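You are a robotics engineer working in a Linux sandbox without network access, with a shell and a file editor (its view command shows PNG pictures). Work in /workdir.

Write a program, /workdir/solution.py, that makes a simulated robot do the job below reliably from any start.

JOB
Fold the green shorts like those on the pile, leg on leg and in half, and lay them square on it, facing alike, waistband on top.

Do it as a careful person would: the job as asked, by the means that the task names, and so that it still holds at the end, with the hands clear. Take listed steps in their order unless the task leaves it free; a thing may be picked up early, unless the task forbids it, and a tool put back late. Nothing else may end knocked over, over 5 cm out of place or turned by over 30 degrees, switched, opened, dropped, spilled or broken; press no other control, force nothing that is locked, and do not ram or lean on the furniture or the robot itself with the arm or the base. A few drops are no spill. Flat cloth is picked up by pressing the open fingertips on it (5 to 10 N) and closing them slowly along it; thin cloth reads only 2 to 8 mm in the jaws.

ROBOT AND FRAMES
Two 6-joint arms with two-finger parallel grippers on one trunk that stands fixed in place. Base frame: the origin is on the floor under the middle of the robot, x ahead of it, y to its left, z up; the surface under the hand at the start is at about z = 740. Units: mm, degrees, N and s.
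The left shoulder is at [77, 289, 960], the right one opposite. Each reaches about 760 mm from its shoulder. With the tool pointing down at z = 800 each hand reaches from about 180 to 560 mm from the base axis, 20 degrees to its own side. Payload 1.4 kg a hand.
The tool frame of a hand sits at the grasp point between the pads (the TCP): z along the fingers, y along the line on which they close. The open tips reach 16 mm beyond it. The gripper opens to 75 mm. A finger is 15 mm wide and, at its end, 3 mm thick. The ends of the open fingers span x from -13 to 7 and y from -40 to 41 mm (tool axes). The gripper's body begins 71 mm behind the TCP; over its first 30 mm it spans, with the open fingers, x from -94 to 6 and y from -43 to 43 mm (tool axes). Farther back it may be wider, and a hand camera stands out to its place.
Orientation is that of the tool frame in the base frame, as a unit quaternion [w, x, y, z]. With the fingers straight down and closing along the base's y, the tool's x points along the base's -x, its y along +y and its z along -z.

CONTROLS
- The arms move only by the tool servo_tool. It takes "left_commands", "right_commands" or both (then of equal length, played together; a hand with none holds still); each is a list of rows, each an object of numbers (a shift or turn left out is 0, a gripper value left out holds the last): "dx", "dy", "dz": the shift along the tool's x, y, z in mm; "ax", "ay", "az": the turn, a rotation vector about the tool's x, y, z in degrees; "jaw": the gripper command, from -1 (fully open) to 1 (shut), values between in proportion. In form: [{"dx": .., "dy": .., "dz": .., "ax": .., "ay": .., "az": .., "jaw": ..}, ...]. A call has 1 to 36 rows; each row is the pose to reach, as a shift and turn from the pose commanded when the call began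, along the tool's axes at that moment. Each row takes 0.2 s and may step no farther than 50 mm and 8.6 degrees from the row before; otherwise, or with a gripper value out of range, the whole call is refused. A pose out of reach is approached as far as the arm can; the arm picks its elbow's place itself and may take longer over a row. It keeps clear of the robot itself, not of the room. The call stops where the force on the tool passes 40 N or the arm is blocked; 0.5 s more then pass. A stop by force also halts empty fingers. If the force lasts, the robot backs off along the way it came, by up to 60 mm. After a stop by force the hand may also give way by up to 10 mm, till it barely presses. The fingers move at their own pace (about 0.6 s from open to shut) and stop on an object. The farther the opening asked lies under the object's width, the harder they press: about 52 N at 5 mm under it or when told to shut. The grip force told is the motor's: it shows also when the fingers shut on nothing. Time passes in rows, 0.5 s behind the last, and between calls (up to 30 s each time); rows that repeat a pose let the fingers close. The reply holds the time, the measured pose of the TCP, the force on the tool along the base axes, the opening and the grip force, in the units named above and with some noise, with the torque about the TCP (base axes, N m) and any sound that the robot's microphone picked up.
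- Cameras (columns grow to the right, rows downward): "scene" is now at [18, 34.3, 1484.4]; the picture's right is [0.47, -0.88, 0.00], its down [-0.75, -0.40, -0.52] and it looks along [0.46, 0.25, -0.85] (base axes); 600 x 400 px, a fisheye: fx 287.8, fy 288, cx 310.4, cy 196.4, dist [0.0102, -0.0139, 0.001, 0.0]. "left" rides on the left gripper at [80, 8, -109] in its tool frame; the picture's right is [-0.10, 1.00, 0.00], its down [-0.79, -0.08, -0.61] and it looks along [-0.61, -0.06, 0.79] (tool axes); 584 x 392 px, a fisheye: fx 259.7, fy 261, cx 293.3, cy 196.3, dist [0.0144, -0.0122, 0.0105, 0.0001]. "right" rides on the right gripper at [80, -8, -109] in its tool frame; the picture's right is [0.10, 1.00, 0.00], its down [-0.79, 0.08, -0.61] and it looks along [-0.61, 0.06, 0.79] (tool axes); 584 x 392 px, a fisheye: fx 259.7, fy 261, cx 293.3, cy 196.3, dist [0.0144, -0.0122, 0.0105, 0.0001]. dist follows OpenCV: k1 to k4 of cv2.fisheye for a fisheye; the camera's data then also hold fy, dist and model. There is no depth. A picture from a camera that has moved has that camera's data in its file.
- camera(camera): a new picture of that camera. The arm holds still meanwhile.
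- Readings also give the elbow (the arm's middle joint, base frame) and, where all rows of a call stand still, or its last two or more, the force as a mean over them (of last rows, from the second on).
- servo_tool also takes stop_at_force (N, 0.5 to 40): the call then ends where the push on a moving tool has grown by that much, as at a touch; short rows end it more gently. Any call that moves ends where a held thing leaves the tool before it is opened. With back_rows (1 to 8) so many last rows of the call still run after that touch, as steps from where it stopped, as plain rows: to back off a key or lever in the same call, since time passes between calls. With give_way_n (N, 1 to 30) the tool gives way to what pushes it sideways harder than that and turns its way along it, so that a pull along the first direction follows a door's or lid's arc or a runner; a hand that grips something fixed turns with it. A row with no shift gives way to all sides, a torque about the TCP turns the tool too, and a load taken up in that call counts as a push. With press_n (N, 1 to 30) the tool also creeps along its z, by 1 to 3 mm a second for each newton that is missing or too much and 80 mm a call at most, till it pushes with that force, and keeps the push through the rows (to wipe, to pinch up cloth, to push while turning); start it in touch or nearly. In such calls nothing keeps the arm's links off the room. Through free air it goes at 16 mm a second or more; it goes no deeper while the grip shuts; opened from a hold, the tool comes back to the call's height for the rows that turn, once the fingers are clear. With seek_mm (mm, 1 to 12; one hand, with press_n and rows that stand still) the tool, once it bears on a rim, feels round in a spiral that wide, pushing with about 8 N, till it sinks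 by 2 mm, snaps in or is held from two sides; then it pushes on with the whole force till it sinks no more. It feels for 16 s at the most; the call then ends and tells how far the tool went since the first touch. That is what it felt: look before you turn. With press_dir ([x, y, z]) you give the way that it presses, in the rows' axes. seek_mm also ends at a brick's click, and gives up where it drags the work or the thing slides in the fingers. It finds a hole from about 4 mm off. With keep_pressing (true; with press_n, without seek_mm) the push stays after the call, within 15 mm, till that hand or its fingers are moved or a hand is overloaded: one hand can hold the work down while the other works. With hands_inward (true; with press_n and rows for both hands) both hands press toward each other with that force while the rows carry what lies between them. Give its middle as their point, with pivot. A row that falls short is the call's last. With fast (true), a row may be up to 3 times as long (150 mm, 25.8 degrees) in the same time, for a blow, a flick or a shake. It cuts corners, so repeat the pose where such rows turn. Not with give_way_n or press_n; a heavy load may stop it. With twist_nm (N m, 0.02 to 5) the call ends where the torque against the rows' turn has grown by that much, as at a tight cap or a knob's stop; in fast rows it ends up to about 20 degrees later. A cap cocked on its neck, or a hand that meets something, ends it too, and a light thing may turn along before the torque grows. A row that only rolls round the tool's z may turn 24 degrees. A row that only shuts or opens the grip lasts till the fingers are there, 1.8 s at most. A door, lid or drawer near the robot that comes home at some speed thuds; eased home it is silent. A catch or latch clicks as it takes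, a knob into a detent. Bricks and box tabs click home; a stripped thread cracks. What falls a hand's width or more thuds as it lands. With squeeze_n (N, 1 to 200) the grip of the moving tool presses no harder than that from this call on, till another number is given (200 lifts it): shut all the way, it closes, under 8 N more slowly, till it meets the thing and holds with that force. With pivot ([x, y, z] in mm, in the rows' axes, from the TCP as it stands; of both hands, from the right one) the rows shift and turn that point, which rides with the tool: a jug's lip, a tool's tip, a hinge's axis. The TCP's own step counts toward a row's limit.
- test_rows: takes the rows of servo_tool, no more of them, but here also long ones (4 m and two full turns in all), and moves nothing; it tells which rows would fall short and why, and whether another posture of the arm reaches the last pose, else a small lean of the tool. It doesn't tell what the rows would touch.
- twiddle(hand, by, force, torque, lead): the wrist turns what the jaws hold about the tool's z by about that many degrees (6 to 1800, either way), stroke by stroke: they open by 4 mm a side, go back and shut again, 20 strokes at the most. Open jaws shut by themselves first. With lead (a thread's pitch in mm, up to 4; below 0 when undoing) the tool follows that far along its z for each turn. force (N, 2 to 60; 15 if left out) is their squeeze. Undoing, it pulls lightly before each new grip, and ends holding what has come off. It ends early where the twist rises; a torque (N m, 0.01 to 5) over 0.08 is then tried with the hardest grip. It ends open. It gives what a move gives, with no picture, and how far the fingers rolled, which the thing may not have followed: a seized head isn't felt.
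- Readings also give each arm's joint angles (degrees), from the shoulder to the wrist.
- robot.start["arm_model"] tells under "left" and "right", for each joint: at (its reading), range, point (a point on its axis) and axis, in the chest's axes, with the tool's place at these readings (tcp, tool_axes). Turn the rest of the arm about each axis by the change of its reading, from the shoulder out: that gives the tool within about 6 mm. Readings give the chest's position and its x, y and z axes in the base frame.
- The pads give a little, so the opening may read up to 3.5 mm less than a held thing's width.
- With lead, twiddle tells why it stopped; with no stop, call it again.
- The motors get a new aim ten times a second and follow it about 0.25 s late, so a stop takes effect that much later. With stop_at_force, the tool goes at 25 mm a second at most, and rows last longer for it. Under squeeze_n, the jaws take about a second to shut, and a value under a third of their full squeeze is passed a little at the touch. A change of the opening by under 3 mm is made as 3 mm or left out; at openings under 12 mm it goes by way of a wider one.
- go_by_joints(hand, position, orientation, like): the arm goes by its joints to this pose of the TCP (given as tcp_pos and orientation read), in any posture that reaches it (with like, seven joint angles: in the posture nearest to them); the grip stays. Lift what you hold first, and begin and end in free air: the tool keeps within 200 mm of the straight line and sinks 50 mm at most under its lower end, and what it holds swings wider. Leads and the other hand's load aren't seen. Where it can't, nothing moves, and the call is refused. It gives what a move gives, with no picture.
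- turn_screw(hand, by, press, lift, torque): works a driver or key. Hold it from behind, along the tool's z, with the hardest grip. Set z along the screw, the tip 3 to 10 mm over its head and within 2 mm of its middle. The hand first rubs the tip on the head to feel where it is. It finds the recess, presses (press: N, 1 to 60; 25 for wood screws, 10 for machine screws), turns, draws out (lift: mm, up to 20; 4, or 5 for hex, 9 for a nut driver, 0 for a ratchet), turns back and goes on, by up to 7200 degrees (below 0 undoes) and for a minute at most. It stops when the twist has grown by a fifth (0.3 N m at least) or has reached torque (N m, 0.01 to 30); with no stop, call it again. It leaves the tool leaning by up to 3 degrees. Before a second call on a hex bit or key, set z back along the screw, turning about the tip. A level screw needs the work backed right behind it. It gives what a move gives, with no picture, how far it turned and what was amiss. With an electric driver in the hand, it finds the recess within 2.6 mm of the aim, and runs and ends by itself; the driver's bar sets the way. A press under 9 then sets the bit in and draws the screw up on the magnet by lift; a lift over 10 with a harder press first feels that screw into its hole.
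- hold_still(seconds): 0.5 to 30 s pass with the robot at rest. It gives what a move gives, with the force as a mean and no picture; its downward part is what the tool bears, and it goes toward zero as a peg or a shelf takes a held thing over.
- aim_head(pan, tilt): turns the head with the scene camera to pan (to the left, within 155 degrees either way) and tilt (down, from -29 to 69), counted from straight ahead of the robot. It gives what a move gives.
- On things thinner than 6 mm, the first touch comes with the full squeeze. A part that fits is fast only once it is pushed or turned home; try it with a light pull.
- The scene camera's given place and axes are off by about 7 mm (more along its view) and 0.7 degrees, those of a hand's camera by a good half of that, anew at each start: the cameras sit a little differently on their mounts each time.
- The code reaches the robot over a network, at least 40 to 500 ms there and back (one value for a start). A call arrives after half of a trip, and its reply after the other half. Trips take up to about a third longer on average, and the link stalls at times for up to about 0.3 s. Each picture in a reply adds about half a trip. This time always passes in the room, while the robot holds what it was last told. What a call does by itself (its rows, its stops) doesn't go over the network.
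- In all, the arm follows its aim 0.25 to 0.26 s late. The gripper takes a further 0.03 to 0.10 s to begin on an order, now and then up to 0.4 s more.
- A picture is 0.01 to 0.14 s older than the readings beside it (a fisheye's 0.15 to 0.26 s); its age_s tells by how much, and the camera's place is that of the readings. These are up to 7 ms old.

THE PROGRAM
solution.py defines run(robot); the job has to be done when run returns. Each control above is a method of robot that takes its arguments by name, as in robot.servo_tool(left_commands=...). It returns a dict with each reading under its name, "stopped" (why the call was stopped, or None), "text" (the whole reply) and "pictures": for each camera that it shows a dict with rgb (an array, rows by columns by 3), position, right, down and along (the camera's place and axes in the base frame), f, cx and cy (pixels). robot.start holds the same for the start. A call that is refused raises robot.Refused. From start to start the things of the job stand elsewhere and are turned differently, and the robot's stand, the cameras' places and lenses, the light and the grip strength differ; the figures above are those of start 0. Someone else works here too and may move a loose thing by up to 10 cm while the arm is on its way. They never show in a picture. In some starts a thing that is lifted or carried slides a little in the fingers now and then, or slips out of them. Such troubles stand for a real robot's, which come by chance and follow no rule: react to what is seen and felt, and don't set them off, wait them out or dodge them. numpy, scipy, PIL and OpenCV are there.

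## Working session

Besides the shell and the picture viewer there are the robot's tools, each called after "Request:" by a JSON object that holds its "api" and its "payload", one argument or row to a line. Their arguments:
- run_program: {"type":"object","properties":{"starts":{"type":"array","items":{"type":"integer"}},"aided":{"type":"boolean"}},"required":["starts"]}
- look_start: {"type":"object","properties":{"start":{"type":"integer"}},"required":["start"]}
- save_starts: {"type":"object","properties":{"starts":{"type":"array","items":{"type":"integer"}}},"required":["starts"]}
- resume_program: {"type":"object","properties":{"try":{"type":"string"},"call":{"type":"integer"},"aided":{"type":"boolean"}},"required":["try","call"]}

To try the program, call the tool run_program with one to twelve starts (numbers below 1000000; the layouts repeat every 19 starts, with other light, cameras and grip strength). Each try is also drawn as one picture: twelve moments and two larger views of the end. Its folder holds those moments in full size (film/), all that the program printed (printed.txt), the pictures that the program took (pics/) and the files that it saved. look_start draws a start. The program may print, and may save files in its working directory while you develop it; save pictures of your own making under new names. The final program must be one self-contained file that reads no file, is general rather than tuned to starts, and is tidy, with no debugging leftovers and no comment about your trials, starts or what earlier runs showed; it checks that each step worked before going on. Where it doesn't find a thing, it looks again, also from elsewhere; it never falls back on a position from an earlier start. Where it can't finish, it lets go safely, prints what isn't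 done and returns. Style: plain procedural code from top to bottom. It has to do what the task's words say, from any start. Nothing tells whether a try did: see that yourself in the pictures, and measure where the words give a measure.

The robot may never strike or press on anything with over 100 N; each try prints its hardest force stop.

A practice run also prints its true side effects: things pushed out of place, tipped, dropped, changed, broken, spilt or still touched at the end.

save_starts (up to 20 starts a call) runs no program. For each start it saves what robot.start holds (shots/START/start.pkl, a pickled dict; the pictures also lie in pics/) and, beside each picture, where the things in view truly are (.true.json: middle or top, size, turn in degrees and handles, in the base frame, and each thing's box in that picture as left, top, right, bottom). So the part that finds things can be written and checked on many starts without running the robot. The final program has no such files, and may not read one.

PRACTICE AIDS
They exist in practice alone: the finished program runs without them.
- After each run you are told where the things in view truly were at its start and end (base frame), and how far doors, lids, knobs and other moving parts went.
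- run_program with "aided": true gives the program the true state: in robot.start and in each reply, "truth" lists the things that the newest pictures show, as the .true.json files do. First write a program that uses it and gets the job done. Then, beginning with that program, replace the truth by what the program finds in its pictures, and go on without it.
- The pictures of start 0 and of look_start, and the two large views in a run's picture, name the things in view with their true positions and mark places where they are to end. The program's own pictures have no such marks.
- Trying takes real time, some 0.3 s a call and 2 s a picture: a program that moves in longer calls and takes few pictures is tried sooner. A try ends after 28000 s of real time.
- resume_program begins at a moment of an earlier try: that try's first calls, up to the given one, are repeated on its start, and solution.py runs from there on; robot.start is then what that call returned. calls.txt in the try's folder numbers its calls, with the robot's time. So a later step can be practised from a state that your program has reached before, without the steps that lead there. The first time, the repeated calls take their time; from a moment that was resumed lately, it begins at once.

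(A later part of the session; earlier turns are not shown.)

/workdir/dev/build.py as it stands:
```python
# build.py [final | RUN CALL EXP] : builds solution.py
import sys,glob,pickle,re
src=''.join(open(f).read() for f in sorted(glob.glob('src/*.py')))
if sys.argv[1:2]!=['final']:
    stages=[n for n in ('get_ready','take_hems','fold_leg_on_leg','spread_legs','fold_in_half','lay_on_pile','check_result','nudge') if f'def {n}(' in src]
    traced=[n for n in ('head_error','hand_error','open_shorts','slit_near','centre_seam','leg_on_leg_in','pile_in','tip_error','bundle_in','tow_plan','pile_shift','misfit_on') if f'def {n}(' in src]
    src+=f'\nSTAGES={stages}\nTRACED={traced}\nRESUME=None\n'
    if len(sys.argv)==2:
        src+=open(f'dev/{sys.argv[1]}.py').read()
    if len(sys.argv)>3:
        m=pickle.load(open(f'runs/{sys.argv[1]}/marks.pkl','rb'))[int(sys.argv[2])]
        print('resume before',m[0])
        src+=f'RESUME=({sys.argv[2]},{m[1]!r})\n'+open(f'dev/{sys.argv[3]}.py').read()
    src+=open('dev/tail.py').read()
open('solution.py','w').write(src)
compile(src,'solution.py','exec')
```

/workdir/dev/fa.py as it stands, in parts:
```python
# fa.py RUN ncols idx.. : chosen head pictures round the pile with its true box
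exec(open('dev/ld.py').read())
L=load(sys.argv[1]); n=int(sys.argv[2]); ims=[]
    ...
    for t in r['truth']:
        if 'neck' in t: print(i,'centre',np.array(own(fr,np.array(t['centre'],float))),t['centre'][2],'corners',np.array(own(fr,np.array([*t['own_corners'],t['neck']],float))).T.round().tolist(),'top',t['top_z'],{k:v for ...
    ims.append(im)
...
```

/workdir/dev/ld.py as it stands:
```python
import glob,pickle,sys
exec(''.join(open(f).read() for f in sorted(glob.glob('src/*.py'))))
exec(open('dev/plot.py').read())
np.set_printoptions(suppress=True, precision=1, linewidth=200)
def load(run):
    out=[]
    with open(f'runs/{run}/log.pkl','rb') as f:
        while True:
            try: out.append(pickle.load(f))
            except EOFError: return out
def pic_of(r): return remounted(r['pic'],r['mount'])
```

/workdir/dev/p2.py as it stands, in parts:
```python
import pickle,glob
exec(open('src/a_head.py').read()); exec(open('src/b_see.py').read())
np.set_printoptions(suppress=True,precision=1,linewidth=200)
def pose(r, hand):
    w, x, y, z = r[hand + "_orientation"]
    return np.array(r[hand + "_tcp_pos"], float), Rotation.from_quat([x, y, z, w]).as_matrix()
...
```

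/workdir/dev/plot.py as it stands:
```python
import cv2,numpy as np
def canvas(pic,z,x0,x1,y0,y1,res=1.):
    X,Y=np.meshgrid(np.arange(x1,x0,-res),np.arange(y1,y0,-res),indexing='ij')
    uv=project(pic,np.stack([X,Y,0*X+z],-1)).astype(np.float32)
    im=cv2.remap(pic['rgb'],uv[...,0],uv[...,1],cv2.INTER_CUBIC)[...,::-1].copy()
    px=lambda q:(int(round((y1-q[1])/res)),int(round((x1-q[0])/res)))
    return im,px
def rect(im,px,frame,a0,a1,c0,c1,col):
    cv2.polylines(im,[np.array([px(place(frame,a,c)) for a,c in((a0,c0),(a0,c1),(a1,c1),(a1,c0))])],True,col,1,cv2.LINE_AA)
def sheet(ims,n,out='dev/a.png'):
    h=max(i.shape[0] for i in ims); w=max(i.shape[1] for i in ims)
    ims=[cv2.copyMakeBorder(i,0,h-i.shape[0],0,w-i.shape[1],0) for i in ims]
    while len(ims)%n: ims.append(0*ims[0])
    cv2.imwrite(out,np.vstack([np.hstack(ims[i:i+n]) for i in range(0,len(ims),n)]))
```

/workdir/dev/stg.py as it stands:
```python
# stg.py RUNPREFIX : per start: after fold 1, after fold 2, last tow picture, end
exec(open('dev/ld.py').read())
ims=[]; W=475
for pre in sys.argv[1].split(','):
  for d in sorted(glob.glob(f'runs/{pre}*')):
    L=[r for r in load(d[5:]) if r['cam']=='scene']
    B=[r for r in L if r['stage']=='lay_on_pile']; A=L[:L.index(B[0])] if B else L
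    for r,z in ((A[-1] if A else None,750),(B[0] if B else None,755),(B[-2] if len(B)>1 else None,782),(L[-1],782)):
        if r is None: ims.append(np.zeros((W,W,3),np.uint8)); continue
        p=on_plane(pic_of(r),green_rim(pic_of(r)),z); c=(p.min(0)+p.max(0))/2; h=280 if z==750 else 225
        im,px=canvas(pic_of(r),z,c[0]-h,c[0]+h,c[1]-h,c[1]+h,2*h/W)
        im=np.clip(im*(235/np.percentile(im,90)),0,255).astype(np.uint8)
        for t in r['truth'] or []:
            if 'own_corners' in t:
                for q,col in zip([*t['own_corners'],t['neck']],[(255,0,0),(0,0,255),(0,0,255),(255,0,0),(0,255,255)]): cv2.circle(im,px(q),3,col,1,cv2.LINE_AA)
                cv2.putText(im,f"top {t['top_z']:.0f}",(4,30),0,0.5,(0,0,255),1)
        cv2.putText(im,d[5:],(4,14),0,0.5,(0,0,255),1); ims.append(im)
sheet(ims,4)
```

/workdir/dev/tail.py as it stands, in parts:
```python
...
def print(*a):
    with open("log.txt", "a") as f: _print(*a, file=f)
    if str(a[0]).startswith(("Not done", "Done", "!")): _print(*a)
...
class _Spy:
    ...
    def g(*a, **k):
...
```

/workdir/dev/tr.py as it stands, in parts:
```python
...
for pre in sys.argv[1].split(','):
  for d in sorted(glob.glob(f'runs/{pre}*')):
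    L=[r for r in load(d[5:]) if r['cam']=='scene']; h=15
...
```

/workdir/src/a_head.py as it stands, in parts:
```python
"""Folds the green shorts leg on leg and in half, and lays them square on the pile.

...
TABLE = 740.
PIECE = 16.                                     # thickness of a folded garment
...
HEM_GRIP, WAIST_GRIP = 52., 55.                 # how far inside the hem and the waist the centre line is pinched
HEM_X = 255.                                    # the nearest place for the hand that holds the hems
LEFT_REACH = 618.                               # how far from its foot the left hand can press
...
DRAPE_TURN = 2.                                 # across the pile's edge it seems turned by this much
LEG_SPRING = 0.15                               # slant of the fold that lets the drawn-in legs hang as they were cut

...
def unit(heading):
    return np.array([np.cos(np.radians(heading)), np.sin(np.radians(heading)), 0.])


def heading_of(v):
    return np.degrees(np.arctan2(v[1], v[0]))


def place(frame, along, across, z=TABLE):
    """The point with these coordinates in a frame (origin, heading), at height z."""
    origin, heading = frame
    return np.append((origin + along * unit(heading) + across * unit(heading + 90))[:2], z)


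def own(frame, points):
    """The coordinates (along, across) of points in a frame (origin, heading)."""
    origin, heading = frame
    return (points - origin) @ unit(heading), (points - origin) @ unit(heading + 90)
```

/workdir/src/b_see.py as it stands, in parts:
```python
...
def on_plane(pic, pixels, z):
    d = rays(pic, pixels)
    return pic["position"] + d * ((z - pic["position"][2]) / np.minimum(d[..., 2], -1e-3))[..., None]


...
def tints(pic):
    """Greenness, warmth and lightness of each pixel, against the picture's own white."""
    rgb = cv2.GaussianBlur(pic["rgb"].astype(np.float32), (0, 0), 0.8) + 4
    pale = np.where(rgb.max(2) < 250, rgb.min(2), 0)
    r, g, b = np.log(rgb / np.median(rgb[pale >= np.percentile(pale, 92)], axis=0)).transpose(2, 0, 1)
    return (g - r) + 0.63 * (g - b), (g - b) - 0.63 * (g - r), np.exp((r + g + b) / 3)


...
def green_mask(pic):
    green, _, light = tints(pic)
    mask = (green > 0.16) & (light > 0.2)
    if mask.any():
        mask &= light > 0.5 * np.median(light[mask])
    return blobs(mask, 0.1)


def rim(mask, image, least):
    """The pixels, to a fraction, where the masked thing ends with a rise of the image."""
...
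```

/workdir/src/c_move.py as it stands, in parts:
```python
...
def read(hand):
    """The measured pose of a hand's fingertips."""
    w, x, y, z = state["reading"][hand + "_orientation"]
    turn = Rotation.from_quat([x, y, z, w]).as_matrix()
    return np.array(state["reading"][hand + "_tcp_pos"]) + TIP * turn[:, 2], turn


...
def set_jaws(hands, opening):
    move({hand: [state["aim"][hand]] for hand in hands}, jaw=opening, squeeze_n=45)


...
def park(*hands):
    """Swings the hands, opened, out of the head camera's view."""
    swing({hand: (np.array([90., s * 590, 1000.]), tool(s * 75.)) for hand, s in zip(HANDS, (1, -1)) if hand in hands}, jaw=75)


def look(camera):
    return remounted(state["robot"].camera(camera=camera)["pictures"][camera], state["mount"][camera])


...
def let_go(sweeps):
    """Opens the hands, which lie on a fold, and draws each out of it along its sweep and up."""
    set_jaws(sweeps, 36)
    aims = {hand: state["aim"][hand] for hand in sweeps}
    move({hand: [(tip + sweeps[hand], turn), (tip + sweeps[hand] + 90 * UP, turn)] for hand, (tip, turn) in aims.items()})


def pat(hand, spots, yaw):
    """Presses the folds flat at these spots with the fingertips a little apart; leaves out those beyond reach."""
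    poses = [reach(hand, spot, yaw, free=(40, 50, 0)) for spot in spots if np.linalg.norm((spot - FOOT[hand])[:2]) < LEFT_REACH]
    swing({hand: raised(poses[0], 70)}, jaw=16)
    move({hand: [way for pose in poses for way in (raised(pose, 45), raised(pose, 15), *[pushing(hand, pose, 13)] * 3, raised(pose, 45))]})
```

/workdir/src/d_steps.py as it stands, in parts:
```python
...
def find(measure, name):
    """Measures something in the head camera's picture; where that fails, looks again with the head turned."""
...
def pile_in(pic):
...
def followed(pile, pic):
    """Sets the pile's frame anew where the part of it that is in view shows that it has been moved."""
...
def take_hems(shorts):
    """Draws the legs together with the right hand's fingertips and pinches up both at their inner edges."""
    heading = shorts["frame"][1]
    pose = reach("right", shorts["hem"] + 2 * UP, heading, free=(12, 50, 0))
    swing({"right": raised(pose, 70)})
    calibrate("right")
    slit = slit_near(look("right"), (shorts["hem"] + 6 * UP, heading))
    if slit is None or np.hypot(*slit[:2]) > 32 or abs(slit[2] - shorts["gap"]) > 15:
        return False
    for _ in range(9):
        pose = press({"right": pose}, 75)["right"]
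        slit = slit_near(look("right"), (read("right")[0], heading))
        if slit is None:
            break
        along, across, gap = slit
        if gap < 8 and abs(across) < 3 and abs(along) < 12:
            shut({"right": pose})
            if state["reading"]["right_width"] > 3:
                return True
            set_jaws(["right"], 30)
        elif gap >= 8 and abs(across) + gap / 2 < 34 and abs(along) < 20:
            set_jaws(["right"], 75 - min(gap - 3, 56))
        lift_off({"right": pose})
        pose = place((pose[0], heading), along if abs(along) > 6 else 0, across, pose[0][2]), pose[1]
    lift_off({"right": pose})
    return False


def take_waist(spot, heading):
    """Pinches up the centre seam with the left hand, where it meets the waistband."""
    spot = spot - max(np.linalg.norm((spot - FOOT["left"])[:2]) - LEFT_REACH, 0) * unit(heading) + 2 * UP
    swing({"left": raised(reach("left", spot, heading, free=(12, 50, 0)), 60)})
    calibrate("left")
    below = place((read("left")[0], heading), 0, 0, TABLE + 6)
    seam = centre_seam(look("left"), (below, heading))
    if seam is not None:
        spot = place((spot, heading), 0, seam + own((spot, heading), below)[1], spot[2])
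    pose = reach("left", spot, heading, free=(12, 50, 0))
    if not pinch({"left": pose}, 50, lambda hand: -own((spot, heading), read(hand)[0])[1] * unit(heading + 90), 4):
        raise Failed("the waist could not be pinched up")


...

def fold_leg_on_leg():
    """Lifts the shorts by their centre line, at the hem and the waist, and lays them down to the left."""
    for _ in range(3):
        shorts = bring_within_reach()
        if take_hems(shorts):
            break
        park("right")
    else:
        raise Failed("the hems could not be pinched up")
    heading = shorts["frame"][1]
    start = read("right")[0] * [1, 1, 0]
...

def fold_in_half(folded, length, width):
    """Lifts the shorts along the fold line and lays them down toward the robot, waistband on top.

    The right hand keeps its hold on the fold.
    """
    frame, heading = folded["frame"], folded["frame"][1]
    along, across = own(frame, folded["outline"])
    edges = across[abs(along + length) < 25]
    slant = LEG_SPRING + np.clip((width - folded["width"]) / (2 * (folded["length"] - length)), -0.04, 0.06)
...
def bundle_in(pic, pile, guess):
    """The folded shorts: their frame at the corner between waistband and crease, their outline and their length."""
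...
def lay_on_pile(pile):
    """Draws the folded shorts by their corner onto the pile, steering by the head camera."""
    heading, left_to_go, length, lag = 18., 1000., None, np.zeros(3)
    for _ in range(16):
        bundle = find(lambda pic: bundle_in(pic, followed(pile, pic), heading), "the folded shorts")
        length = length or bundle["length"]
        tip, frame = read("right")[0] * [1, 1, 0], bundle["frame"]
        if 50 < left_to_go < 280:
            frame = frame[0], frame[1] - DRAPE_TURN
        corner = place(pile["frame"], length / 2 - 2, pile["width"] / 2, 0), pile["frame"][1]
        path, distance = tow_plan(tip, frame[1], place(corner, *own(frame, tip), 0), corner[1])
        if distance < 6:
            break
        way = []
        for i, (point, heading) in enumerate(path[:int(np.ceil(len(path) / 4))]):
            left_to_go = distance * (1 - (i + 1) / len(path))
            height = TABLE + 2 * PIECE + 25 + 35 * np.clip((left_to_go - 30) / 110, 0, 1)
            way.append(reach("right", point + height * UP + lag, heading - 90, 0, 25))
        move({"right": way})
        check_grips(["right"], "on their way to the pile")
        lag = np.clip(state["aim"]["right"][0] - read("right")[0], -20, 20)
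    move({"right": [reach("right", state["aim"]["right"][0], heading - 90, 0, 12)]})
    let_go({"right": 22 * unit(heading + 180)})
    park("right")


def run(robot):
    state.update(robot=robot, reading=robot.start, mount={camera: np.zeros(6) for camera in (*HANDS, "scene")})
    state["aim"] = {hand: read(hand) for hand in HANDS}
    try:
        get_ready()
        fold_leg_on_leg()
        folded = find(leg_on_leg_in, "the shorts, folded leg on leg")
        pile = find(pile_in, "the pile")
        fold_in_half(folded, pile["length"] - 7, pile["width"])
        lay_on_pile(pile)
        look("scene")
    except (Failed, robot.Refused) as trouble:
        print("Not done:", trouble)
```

View /workdir/dev/a.png

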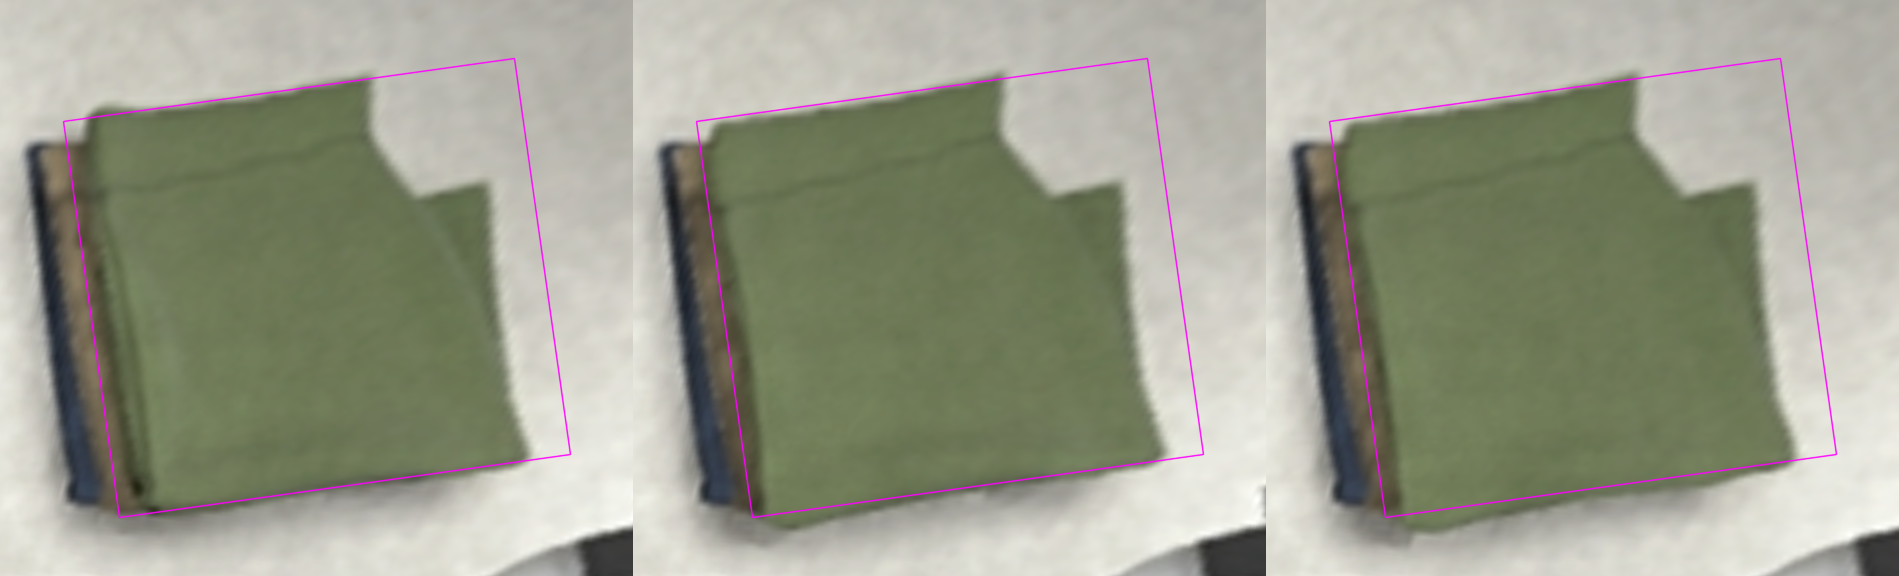

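```bash
cd /workdir && python3 - <<'E'
s=open('src/d_steps.py').read()
s=s.replace('''def fold_in_half(folded, length, width):''','''def flatten_crease(folded):
    frame = folded["frame"]
    pat("left", [place(frame, along, -10, TABLE + 2) for along in np.linspace(-20, -275, 6)], frame[1])
    park("left")


def flatten_bundle(bundle):
    frame, length, height = bundle["frame"], bundle["length"], TABLE + 2 * PIECE + 5
    pat("right", [place(frame, along, -14, height) for along in np.linspace(-25, 22 - length, 5)], frame[1])
    pat("right", [place(frame, 14 - length, across, height) for across in np.linspace(-70, -235, 4)], frame[1] - 90)
    park("right")


def fold_in_half(folded, length, width):''')
s=s.replace('''    let_go({"right": 22 * unit(heading + 180)})
    park("right")
''','''    let_go({"right": 22 * unit(heading + 180)})
    park("right")
    flatten_bundle(find(lambda pic: bundle_in(pic, followed(pile, pic), heading), "the folded shorts"))
''')
s=s.replace('''        fold_leg_on_leg()
''','''        fold_leg_on_leg()
        flatten_crease(find(leg_on_leg_in, "the shorts, folded leg on leg"))
''').replace('pile["length"] - 7','pile["length"] - 14')
open('src/d_steps.py','w').write(s)
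s=open('src/a_head.py').read()
s=s.replace("LEG_SPRING = 0.15 ","LEG_SPRING = 0.125")
open('src/a_head.py','w').write(s)
s=open('dev/build.py').read()
s=s.replace("'spread_legs'","'flatten_crease','flatten_bundle'")
open('dev/build.py','w').write(s)
E
cat > dev/x3.py <<'E'
def resumed(*a):
    flatten_crease(find(leg_on_leg_in, "the shorts, folded leg on leg"))
    folded = find(leg_on_leg_in, "the shorts, folded leg on leg")
    pile = find(pile_in, "the pile")
    fold_in_half(folded, pile["length"] - 14, pile["width"])
    lay_on_pile(pile)
    look("scene")
E
cat > dev/fin.py <<'E'
# fin.py RUNPREFIX ncols : last head picture round the pile, with the pile's true outline
exec(open('dev/ld.py').read())
ims=[]; n=int(sys.argv[2])
for pre in sys.argv[1].split(','):
  for d in sorted(glob.glob(f'runs/{pre}*')):
    L=[r for r in load(d[5:]) if r['cam']=='scene']
    r=L[-1]; T={t['name']:t for q in L for t in q['truth'] or []}
    tops=[t for k,t in T.items() if k.startswith('folded')]
    if tops:
        b=max(tops,key=lambda t:t['centre'][2]); fr=(np.array(b['centre'],float),b['yaw']+90)
    else:
        fr=pile_in(pic_of(L[1]))['frame']
    c=fr[0]
    im,px=canvas(pic_of(r),782,c[0]-220,c[0]+220,c[1]-230,c[1]+230,460/(1900//n))
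    im=np.clip(im*(215/np.percentile(im,90)),0,255).astype(np.uint8)
    rect(im,px,fr,-139,139,-158.5,158.5,(255,0,255))
    if 'green shorts' in T:
        t=T['green shorts']
        for q,col in zip([*t['own_corners'],t['neck'],*t['corners'][:2]],[(255,0,0),(0,0,255),(0,0,255),(255,0,0),(0,255,255),(255,255,255),(255,255,255)]): cv2.circle(im,px(q),3,col,1,cv2.LINE_AA)
        Q=np.array(own(fr,np.array([*t['own_corners'],t['neck'],*t['corners']],float))).T
        f=lambda q:' '.join(f'({a:.0f},{c:.0f})' for a,c in q)
        a,c=own(fr,on_plane(pic_of(r),rim(green_mask(pic_of(r)),-tints(pic_of(r))[0],0.2),780))
        print(d[5:],'mid',f([own(fr,np.array(t['centre'],float))]),'hems',f(Q[:2]),'waist',f(Q[2:5]),'fold',f(Q[5:7]),f'L {np.ptp(Q[:,0]):.0f} W {np.ptp(Q[:,1]):.0f} seen a {a.min():.0f}..{a.max():.0f} c {c.min():.0f}..{c.max():.0f} top',t['top_z'])
    cv2.putText(im,d[5:],(4,14),0,0.5,(0,0,255),1); ims.append(im)
sheet(ims,n)
E
python3 dev/build.py 043_start1 54 x3
```

```text
resume before fold_in_half
```

Request:
{"api": "resume_program", "payload": {
  "try": "043_start1",
  "call": 54,
  "aided": true
}}

```text
start 1: the program ran to its end; ended at 213 s after 60 calls; force stops 0; side effects: none; picture: runs/051_start1/film.png
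truly, at the start (base frame, mm): green shorts middle [528.0, -65.0, 743.0], its own corners (two of the hem, then the upper outer ends) [[272.0, 237.0, 746.0], [309.0, -396.0, 747.0], [781.0, -249.0, 747.0], [757.0, 143.0, 751.0]], the middle of its top edge [770.0, -51.0, 742.0], 100% lying open; folded beige shorts middle [385.0, -619.0, 764.0], turned -82.0 degrees; folded blue shorts middle [379.0, -616.0, 748.0], turned -84.0 degrees
truly, at the end (base frame, mm): green shorts middle [355.0, -594.0, 780.0], its own corners (two of the hem, then the upper outer ends) [[450.0, -729.0, 785.0], [443.0, -741.0, 774.0], [519.0, -637.0, 800.0], [522.0, -623.0, 780.0]], the middle of its top edge [489.0, -446.0, 783.0], 31% lying open; folded beige shorts middle [385.0, -619.0, 764.0], turned -82.0 degrees; folded blue shorts middle [379.0, -616.0, 748.0], turned -84.0 degrees
truly, parts that move: radio tuning knob turns from 0 (shut) to 270 (open) degrees: 0 at the start, 0 to 0 on the way, 0 at the end; radio volume knob turns from 0 (shut) to 270 (open) degrees: 0 at the start, 0 to 0 on the way, 0 at the end
```

```bash
cd /workdir && python3 dev/sk.py 051; python3 dev/stg.py 051; cp dev/a.png dev/b.png; python3 dev/fin.py 050,051 3;  python3 -c "
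import cv2,numpy as np
a=cv2.imread('dev/a.png'); b=cv2.imread('dev/b.png'); w=min(a.shape[1],b.shape[1])
cv2.imwrite('dev/a.png',np.vstack([b[:,:w],a[:,:w]]))"
```

```text
051_start1 W1 294 hems [[-472.0, -280.0], [-474.0, -295.0]] L [-246.  -26.] R [-275. -244.] slant 0.133 -> L [-239.  -27.] R [-268. -238.] slant 0.139 11.0 7.4 | h 18.5 hems [[-98.0, -285.0], [-112.0, -302.0]] L 271 left 4
050_start1 mid (-21,18) hems (53,-129) (46,-136) waist (137,-52) (142,-35) (138,139) fold (-144,143) (-142,-128) L 286 W 279 seen a -152..140 c -128..158 top 798.0
051_start1 mid (-26,29) hems (49,-118) (40,-129) waist (130,-36) (135,-23) (127,157) fold (-152,152) (-143,-118) L 287 W 286 seen a -154..135 c -118..171 top 800.0
```

View /workdir/dev/a.png

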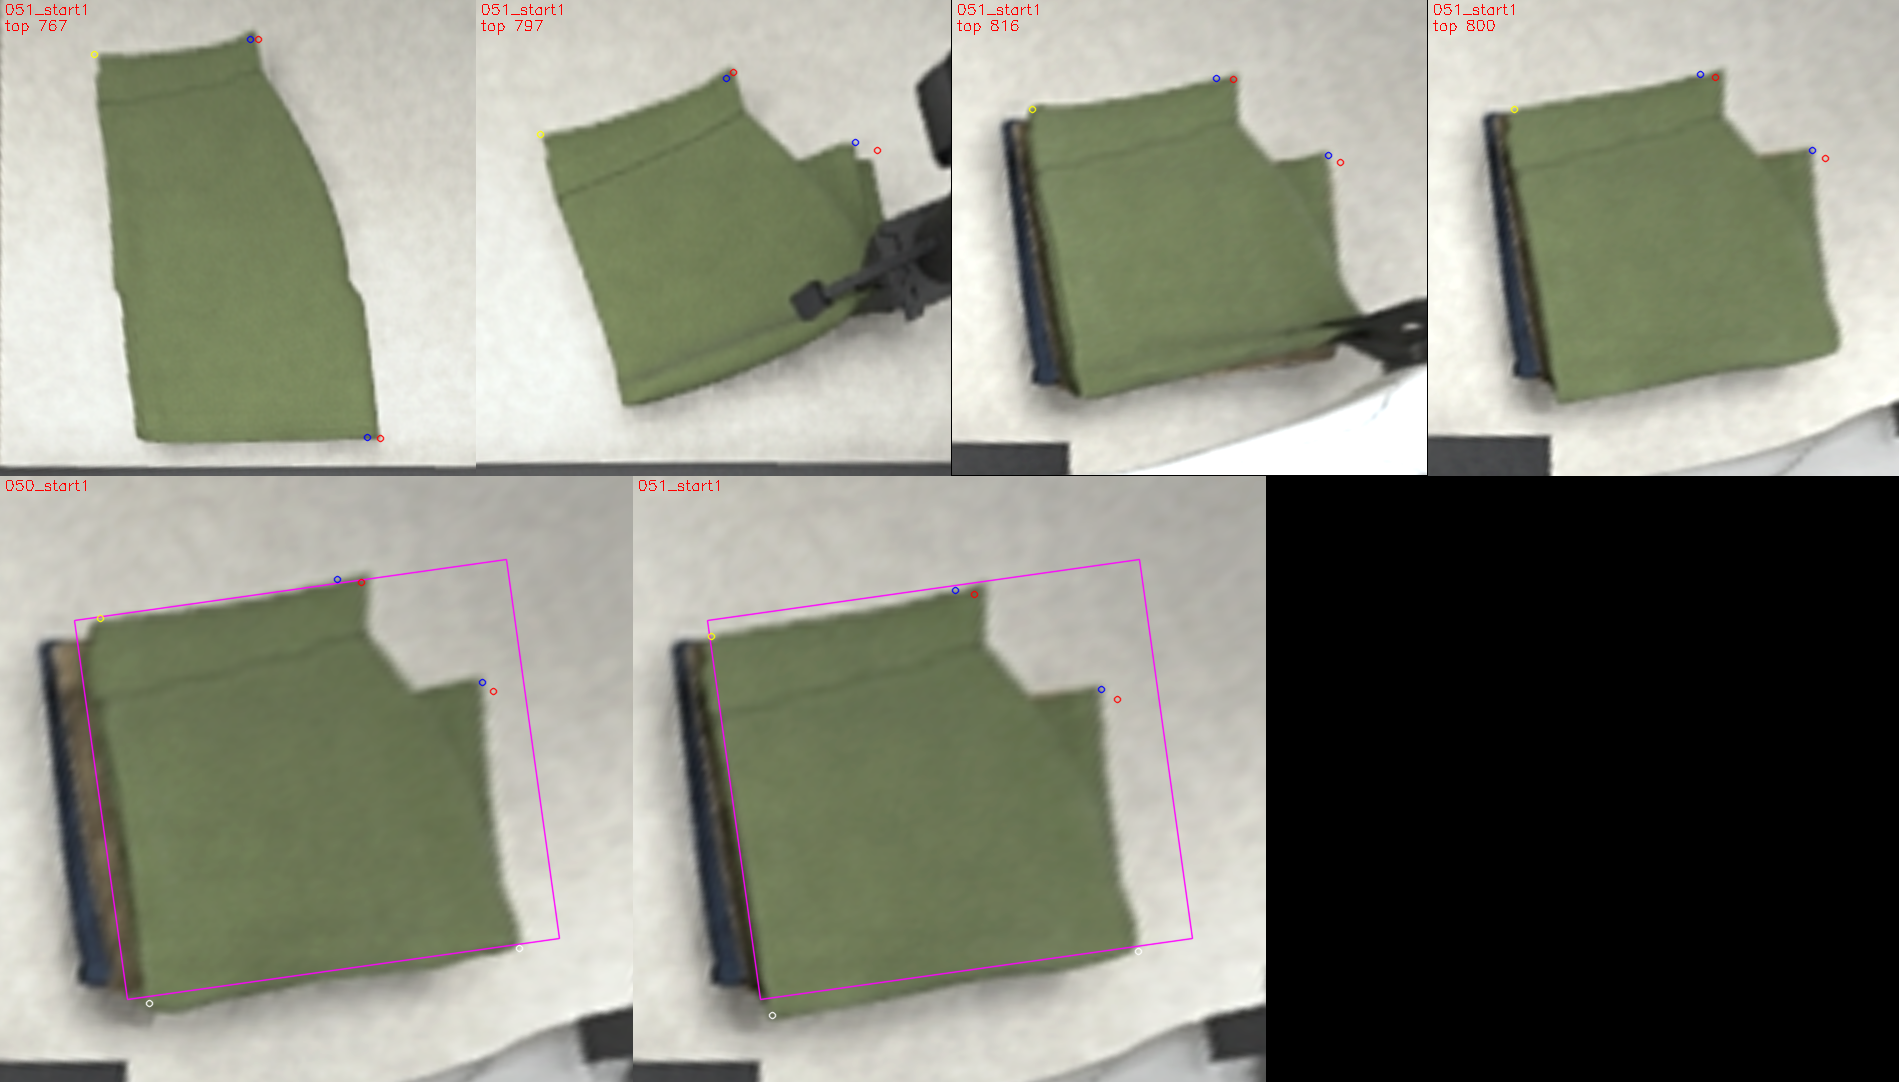

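```bash
cd /workdir && cat > dev/tr.py <<'E'
# tr.py RUNPREFIX : true corners in the frame of the neck and the fold's left corner
exec(open('dev/ld.py').read())
ims=[]
for pre in sys.argv[1].split(','):
  for d in sorted(glob.glob(f'runs/{pre}*')):
    L=[r for r in load(d[5:]) if r['cam']=='scene']
    T={t['name']:t for q in L for t in q['truth'] or []}
    b=max([t for k,t in T.items() if k.startswith('folded')],key=lambda t:t['centre'][2]); pf=(np.array(b['centre'],float),b['yaw']+90)
    for r in L:
        t=[t for t in r['truth'] or [] if 'neck' in t]
        if not t or r['stage'] not in ('lay_on_pile','flatten_bundle'): continue
        t=t[0]; n=np.array(t['neck'],float); tip=np.array(r['reading']['right_tcp_pos'])
        C=np.array(t['corners'],float); w=np.array(t['own_corners'][2],float); h0=heading_of(n-w)-90
        k=C[np.argmin(np.linalg.norm(C-place((n,h0),-275,0),axis=1))]; g=(n,heading_of(n-k))
        q=np.array([*t['own_corners'],k,tip],float); a,c=own(g,q)
        print(d[5:],r['n'],f'h {g[1]-pf[1]:.1f} neck at',np.array(own(pf,n)).round(),' '.join(f'({x:.0f},{y:.0f},{z:.0f})' for x,y,z in zip(a,c,q[:,2])))
        m=np.array(t['centre']); im,px=canvas(pic_of(r),770,m[0]-250,m[0]+250,m[1]-250,m[1]+250,500/380); rect(im,px,pf,-139,139,-158.5,158.5,(255,0,255))
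        cv2.putText(im,str(r['n']),(4,14),0,0.5,(0,0,255),1); ims.append(im)
sheet(ims,5)
E
python3 dev/tr.py 045,048;python3 dev/tr.py 051
```

```text
045_start1 76 h 8.0 neck at [212. 731.] (-92,-277,748) (-110,-289,742) (3,-191,766) (-4,-182,746) (-273,-0,769) (-247,-234,788)
045_start1 78 h 61.2 neck at [ 91. 642.] (-94,-280,747) (-117,-292,741) (6,-190,767) (-2,-181,746) (-271,0,765) (-235,-224,847)
045_start1 80 h 54.0 neck at [175. 523.] (-92,-280,747) (-113,-293,742) (3,-192,766) (-2,-181,746) (-273,0,763) (-243,-226,840)
045_start1 82 h 26.0 neck at [235. 439.] (-95,-281,747) (-118,-293,741) (4,-192,767) (-2,-182,746) (-274,-0,762) (-244,-232,842)
045_start1 84 h 13.1 neck at [230. 360.] (-98,-272,745) (-113,-282,742) (2,-192,767) (-3,-180,746) (-275,0,761) (-249,-231,849)
045_start1 86 h 12.6 neck at [203. 306.] (-97,-266,754) (-110,-274,747) (-1,-193,762) (-7,-178,745) (-273,-0,762) (-251,-233,854)
045_start1 88 h 7.3 neck at [186. 252.] (-84,-268,781) (-91,-276,773) (2,-192,759) (-7,-176,744) (-270,-0,766) (-254,-243,833)
045_start1 90 h 6.3 neck at [172. 228.] (-81,-270,782) (-87,-277,773) (5,-194,757) (-4,-177,743) (-266,0,780) (-254,-249,825)
045_start1 92 h 5.9 neck at [161. 200.] (-81,-267,783) (-89,-275,773) (3,-193,758) (-6,-174,743) (-270,-0,799) (-259,-250,816)
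045_start1 94 h 0.6 neck at [151. 154.] (-86,-267,783) (-93,-274,774) (1,-193,787) (2,-173,771) (-275,0,799) (-263,-250,815)
045_start1 96 h -0.0 neck at [146. 145.] (-85,-267,784) (-92,-274,774) (1,-194,790) (3,-174,775) (-275,-0,799) (-265,-250,811)
045_start1 98 h -0.5 neck at [144. 142.] (-85,-267,784) (-91,-274,774) (2,-194,790) (3,-174,775) (-274,0,799) (-264,-251,812)
045_start1 103 h -1.0 neck at [141. 137.] (-84,-268,784) (-91,-274,773) (0,-194,791) (3,-174,776) (-277,-0,795) (-428,-76,1012)
048_start1 76 h 13.1 neck at [205. 758.] (-115,-307,755) (-129,-315,742) (1,-194,764) (4,-173,748) (-256,0,768) (-253,-233,791)
048_start1 78 h 58.7 neck at [109. 656.] (-115,-308,752) (-136,-316,741) (4,-193,765) (6,-173,748) (-255,-0,766) (-240,-227,847)
048_start1 80 h 48.5 neck at [186. 535.] (-112,-308,752) (-131,-316,741) (3,-192,765) (5,-173,748) (-259,0,764) (-253,-236,833)
048_start1 82 h 20.8 neck at [236. 431.] (-111,-311,752) (-132,-319,741) (8,-194,765) (10,-173,748) (-251,0,775) (-240,-239,850)
048_start1 84 h 10.9 neck at [221. 348.] (-110,-299,752) (-125,-299,742) (6,-192,766) (7,-173,748) (-256,0,772) (-251,-241,847)
048_start1 86 h 10.4 neck at [186. 289.] (-101,-298,784) (-107,-297,772) (4,-193,759) (3,-171,745) (-254,-0,774) (-251,-242,855)
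048_start1 88 h 9.5 neck at [173. 264.] (-95,-299,785) (-100,-299,773) (6,-193,756) (4,-169,744) (-250,0,780) (-255,-249,836)
048_start1 90 h 8.1 neck at [165. 237.] (-100,-299,786) (-104,-298,774) (5,-194,757) (2,-170,744) (-253,-0,784) (-263,-249,826)
048_start1 92 h 2.5 neck at [159. 201.] (-100,-297,785) (-104,-295,774) (6,-191,766) (2,-167,750) (-257,0,797) (-265,-252,817)
048_start1 94 h 1.0 neck at [132. 160.] (-106,-297,785) (-109,-295,774) (0,-194,790) (6,-169,779) (-261,-0,801) (-273,-251,815)
048_start1 96 h 0.1 neck at [130. 154.] (-105,-297,785) (-108,-294,774) (2,-194,790) (6,-169,779) (-262,0,801) (-273,-251,813)
048_start1 101 h -0.2 neck at [127. 150.] (-107,-297,784) (-111,-294,774) (-1,-195,790) (5,-169,779) (-264,-0,798) (-415,-86,1014)
051_start1 81 h 9.4 neck at [219. 747.] (-97,-283,756) (-111,-300,743) (0,-192,768) (-2,-185,748) (-274,0,770) (-249,-236,789)
051_start1 83 h 61.2 neck at [100. 644.] (-99,-284,752) (-119,-301,742) (3,-190,769) (0,-184,748) (-274,-0,764) (-237,-224,847)
051_start1 85 h 51.1 neck at [178. 524.] (-97,-284,753) (-114,-302,742) (2,-191,768) (-2,-184,748) (-276,-0,762) (-246,-230,837)
051_start1 87 h 23.9 neck at [228. 430.] (-100,-285,752) (-120,-301,742) (1,-191,768) (-1,-184,748) (-277,0,763) (-244,-233,845)
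051_start1 89 h 14.3 neck at [215. 347.] (-103,-275,748) (-117,-287,745) (-3,-191,768) (-5,-183,748) (-280,-0,757) (-255,-232,847)
051_start1 91 h 12.6 neck at [183. 288.] (-90,-273,780) (-102,-284,771) (-3,-191,764) (-8,-182,746) (-276,0,763) (-252,-234,855)
051_start1 93 h 11.9 neck at [171. 267.] (-82,-271,785) (-93,-282,774) (1,-190,762) (-6,-180,746) (-273,0,766) (-254,-244,833)
051_start1 95 h 8.7 neck at [162. 237.] (-81,-273,785) (-89,-284,775) (4,-192,763) (-2,-178,745) (-271,0,779) (-255,-249,827)
051_start1 97 h 3.8 neck at [156. 201.] (-81,-273,785) (-91,-283,775) (5,-193,776) (1,-177,756) (-275,-0,792) (-259,-253,819)
051_start1 99 h 0.9 neck at [136. 160.] (-84,-271,785) (-93,-282,775) (-1,-192,795) (3,-177,778) (-278,0,796) (-263,-252,813)
051_start1 101 h 0.5 neck at [134. 156.] (-85,-270,785) (-93,-281,775) (-0,-192,795) (3,-176,779) (-278,0,796) (-264,-253,812)
051_start1 106 h 0.4 neck at [132. 153.] (-85,-271,785) (-93,-281,774) (-1,-193,795) (3,-177,779) (-280,0,791) (-418,-85,1014)
051_start1 114 h 1.1 neck at [127. 157.] (-83,-273,785) (-92,-284,774) (-0,-193,800) (5,-180,780) (-279,0,784) (-416,-85,1012)
```

View /workdir/dev/a.png

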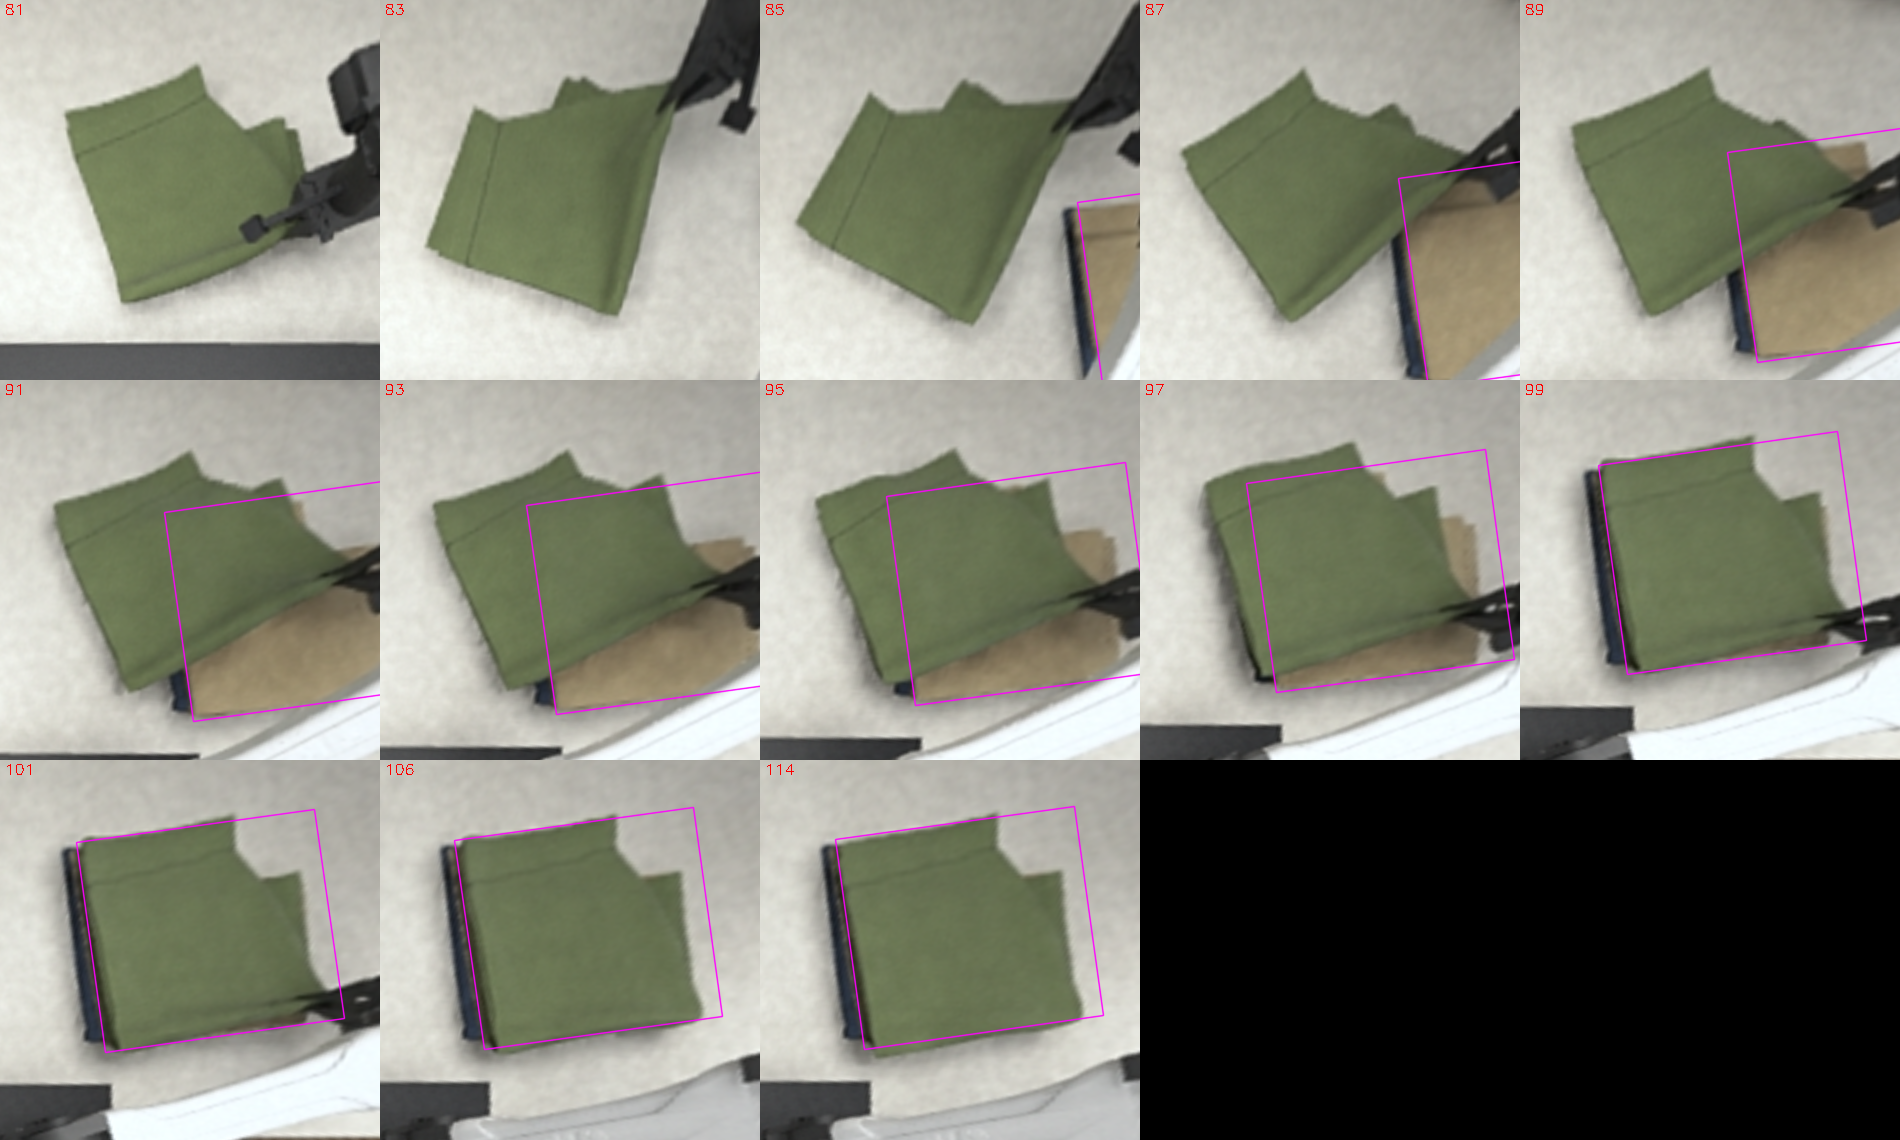

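```bash
cd /workdir && python3 - <<'E'
s=open('src/d_steps.py').read()
s=s.replace("if gap < 8 and abs(across) < 3 and abs(along) < 12:","if gap < 8 and abs(across - TOP_LEG_LEAD) < 3 and abs(along) < 12:")
s=s.replace('''            set_jaws(["right"], 75 - min(gap - 3, 56))
''','''            set_jaws(["right"], 75 - min(gap - 3, 56))
            gap = 0
''')
s=s.replace("along if abs(along) > 6 else 0, across, pose[0][2])","along if abs(along) > 6 else 0, across - TOP_LEG_LEAD * (gap < 30), pose[0][2])")
s=s.replace("seam + own((spot, heading), below)[1], spot[2])","seam + own((spot, heading), below)[1] - 0.7 * TOP_LEG_LEAD, spot[2])")
s=s.replace('pile["length"] - 14','pile["length"] - 18')
s=s.replace('length / 2 - 2, pile["width"] / 2, 0)','length / 2 + 7, pile["width"] / 2 - 4, 0)')
open('src/d_steps.py','w').write(s)
s=open('src/a_head.py').read()
s=s.replace("LEG_SPRING = 0.125","LEG_SPRING = 0.17 ")
s=s.replace("HEM_X = 255. ","TOP_LEG_LEAD = 6.                               # the upper leg lands farther out; the pinch is set toward it by this much\nHEM_X = 255. ")
open('src/a_head.py','w').write(s)
E
sed -i 's/- 14/- 18/' dev/x3.py; python3 dev/build.py
```

```text
(no output)
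```

Request:
{"api": "run_program", "payload": {
  "starts": [1,2,8,13],
  "aided": true
}}

```text
start 1: the program ran to its end; ended at 214 s after 109 calls; force stops 0; side effects: none; picture: runs/052_start1/film.png
truly, at the start (base frame, mm): green shorts middle [528.0, -65.0, 743.0], its own corners (two of the hem, then the upper outer ends) [[272.0, 237.0, 746.0], [309.0, -396.0, 747.0], [781.0, -249.0, 747.0], [757.0, 143.0, 751.0]], the middle of its top edge [770.0, -51.0, 742.0], 100% lying open; folded beige shorts middle [385.0, -619.0, 764.0], turned -82.0 degrees; folded blue shorts middle [379.0, -616.0, 748.0], turned -84.0 degrees
truly, at the end (base frame, mm): green shorts middle [378.0, -604.0, 781.0], its own corners (two of the hem, then the upper outer ends) [[466.0, -762.0, 793.0], [448.0, -773.0, 772.0], [533.0, -648.0, 796.0], [539.0, -628.0, 772.0]], the middle of its top edge [511.0, -456.0, 784.0], 32% lying open; folded beige shorts middle [385.0, -619.0, 764.0], turned -82.0 degrees; folded blue shorts middle [379.0, -616.0, 748.0], turned -84.0 degrees
truly, parts that move: radio tuning knob turns from 0 (shut) to 270 (open) degrees: 0 at the start, 0 to 0 on the way, 0 at the end; radio volume knob turns from 0 (shut) to 270 (open) degrees: 0 at the start, 0 to 0 on the way, 0 at the end

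start 2: the program ran to its end; ended at 213 s after 103 calls; force stops 0; side effects: none; picture: runs/052_start2/film.png
truly, at the start (base frame, mm): green shorts middle [458.0, 16.0, 743.0], its own corners (two of the hem, then the upper outer ends) [[170.0, 288.0, 746.0], [277.0, -337.0, 746.0], [729.0, -139.0, 747.0], [663.0, 248.0, 751.0]], the middle of its top edge [697.0, 56.0, 742.0], 100% lying open
truly, at the end (base frame, mm): green shorts middle [376.0, -644.0, 781.0], its own corners (two of the hem, then the upper outer ends) [[403.0, -822.0, 787.0], [387.0, -822.0, 750.0], [530.0, -708.0, 801.0], [534.0, -683.0, 773.0]], the middle of its top edge [545.0, -522.0, 782.0], 33% lying open; folded beige shorts middle [407.0, -654.0, 764.0], turned -92.0 degrees; folded blue shorts middle [399.0, -652.0, 748.0], turned -95.0 degrees
truly, parts that move: radio volume knob turns from 0 (shut) to 270 (open) degrees: 0 at the start, 0 to 0 on the way, 0 at the end; radio tuning knob turns from 0 (shut) to 270 (open) degrees: 0 at the start, 0 to 0 on the way, 0 at the end

start 8: the program ran to its end; ended at 234 s after 109 calls; force stops 0; side effects: none; picture: runs/052_start8/film.png
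truly, at the start (base frame, mm): green shorts middle [532.0, 133.0, 743.0], its own corners (two of the hem, then the upper outer ends) [[308.0, 460.0, 746.0], [281.0, -173.0, 746.0], [765.0, -75.0, 747.0], [781.0, 317.0, 751.0]], the middle of its top edge [774.0, 123.0, 742.0], 100% lying open
truly, at the end (base frame, mm): green shorts middle [387.0, -510.0, 781.0], its own corners (two of the hem, then the upper outer ends) [[498.0, -529.0, 780.0], [541.0, -621.0, 776.0], [488.0, -555.0, 798.0], [550.0, -485.0, 781.0]], the middle of its top edge [452.0, -381.0, 818.0], 28% lying open; folded beige shorts middle [448.0, -530.0, 764.0], turned -81.0 degrees; folded blue shorts middle [442.0, -526.0, 748.0], turned -83.0 degrees
truly, parts that move: radio volume knob turns from 0 (shut) to 270 (open) degrees: 0 at the start, 0 to 0 on the way, 0 at the end; radio tuning knob turns from 0 (shut) to 270 (open) degrees: 0 at the start, 0 to 0 on the way, 0 at the end

start 13: the program ran to its end; ended at 198 s after 104 calls; force stops 0; side effects: none; picture: runs/052_start13/film.png
truly, at the start (base frame, mm): green shorts middle [456.0, 137.0, 743.0], its own corners (two of the hem, then the upper outer ends) [[204.0, 443.0, 746.0], [233.0, -190.0, 746.0], [706.0, -50.0, 747.0], [688.0, 342.0, 751.0]], the middle of its top edge [698.0, 148.0, 742.0], 100% lying open
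truly, at the end (base frame, mm): green shorts middle [361.0, -485.0, 781.0], its own corners (two of the hem, then the upper outer ends) [[338.0, -666.0, 783.0], [329.0, -663.0, 757.0], [475.0, -602.0, 792.0], [485.0, -581.0, 772.0]], the middle of its top edge [552.0, -422.0, 784.0], 31% lying open; folded beige shorts middle [364.0, -491.0, 764.0], turned -112.0 degrees; folded blue shorts middle [370.0, -477.0, 748.0], turned -115.0 degrees
truly, parts that move: radio volume knob turns from 0 (shut) to 270 (open) degrees: 0 at the start, 0 to 0 on the way, 0 at the end; radio tuning knob turns from 0 (shut) to 270 (open) degrees: 0 at the start, 0 to 0 on the way, 0 at the end
```

```bash
cd /workdir; python3 dev/sk.py 052; python3 dev/fin.py 052 4; cp dev/a.png dev/b.png; python3 dev/stg.py 052
```

```text
052_start1 W1 301 hems [[-469.0, -281.0], [-465.0, -302.0]] L [-237.  -27.] R [-272. -241.] slant 0.162 -> L [-232.  -28.] R [-263. -236.] slant 0.150 8.9 8.9 | h 24.0 hems [[-95.0, -309.0], [-145.0, -324.0]] L 261 left 4
052_start13 W1 276 hems [[-479.0, -254.0], [-471.0, -270.0]] L [-230.  -31.] R [-275. -223.] slant 0.231 -> L [-229.  -32.] R [-269. -220.] slant 0.211 6.8 8.7 | h 22.5 hems [[-128.0, -320.0], [-143.0, -334.0]] L 264 left 2
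052_start2 W1 294 hems [[-469.0, -258.0], [-468.0, -292.0]] L [-236.  -30.] R [-276. -247.] slant 0.180 -> L [-229.  -30.] R [-273. -242.] slant 0.206 8.0 6.8 | h 28.5 hems [[-149.0, -324.0], [-177.0, -342.0]] L 263 left 3
052_start8 W1 233 hems [[-399.0, -30.0], [-532.0, -212.0]] L [-231.  -23.] R [-270. -200.] slant 0.219 -> L [-226.  -24.] R [-263. -198.] slant 0.212 6.4 5.6 | h 25.0 hems [[-58.0, -191.0], [-76.0, -300.0]] L 256 left 2
052_start1 mid (-5,16) hems (60,-153) (41,-161) waist (143,-49) (151,-30) (147,144) fold (-110,149) (-142,-119) L 293 W 310 seen a -140..148 c -156..160 top 801.0
052_start13 mid (-5,4) hems (41,-172) (32,-173) waist (144,-61) (146,-38) (148,134) fold (-136,-134) (38,-175) L 284 W 310 seen a -143..150 c -168..149 top 807.0
052_start2 mid (-31,9) hems (2,-168) (-14,-169) waist (125,-50) (128,-25) (133,137) fold (-165,-138) (-6,-177) L 299 W 328 seen a -165..136 c -168..165 top 807.0
052_start8 mid (-57,29) hems (50,-7) (78,-104) waist (36,-31) (108,28) (27,147) fold (-172,138) (-177,-102) L 285 W 265 seen a -177..109 c -113..175 top 818.0
```

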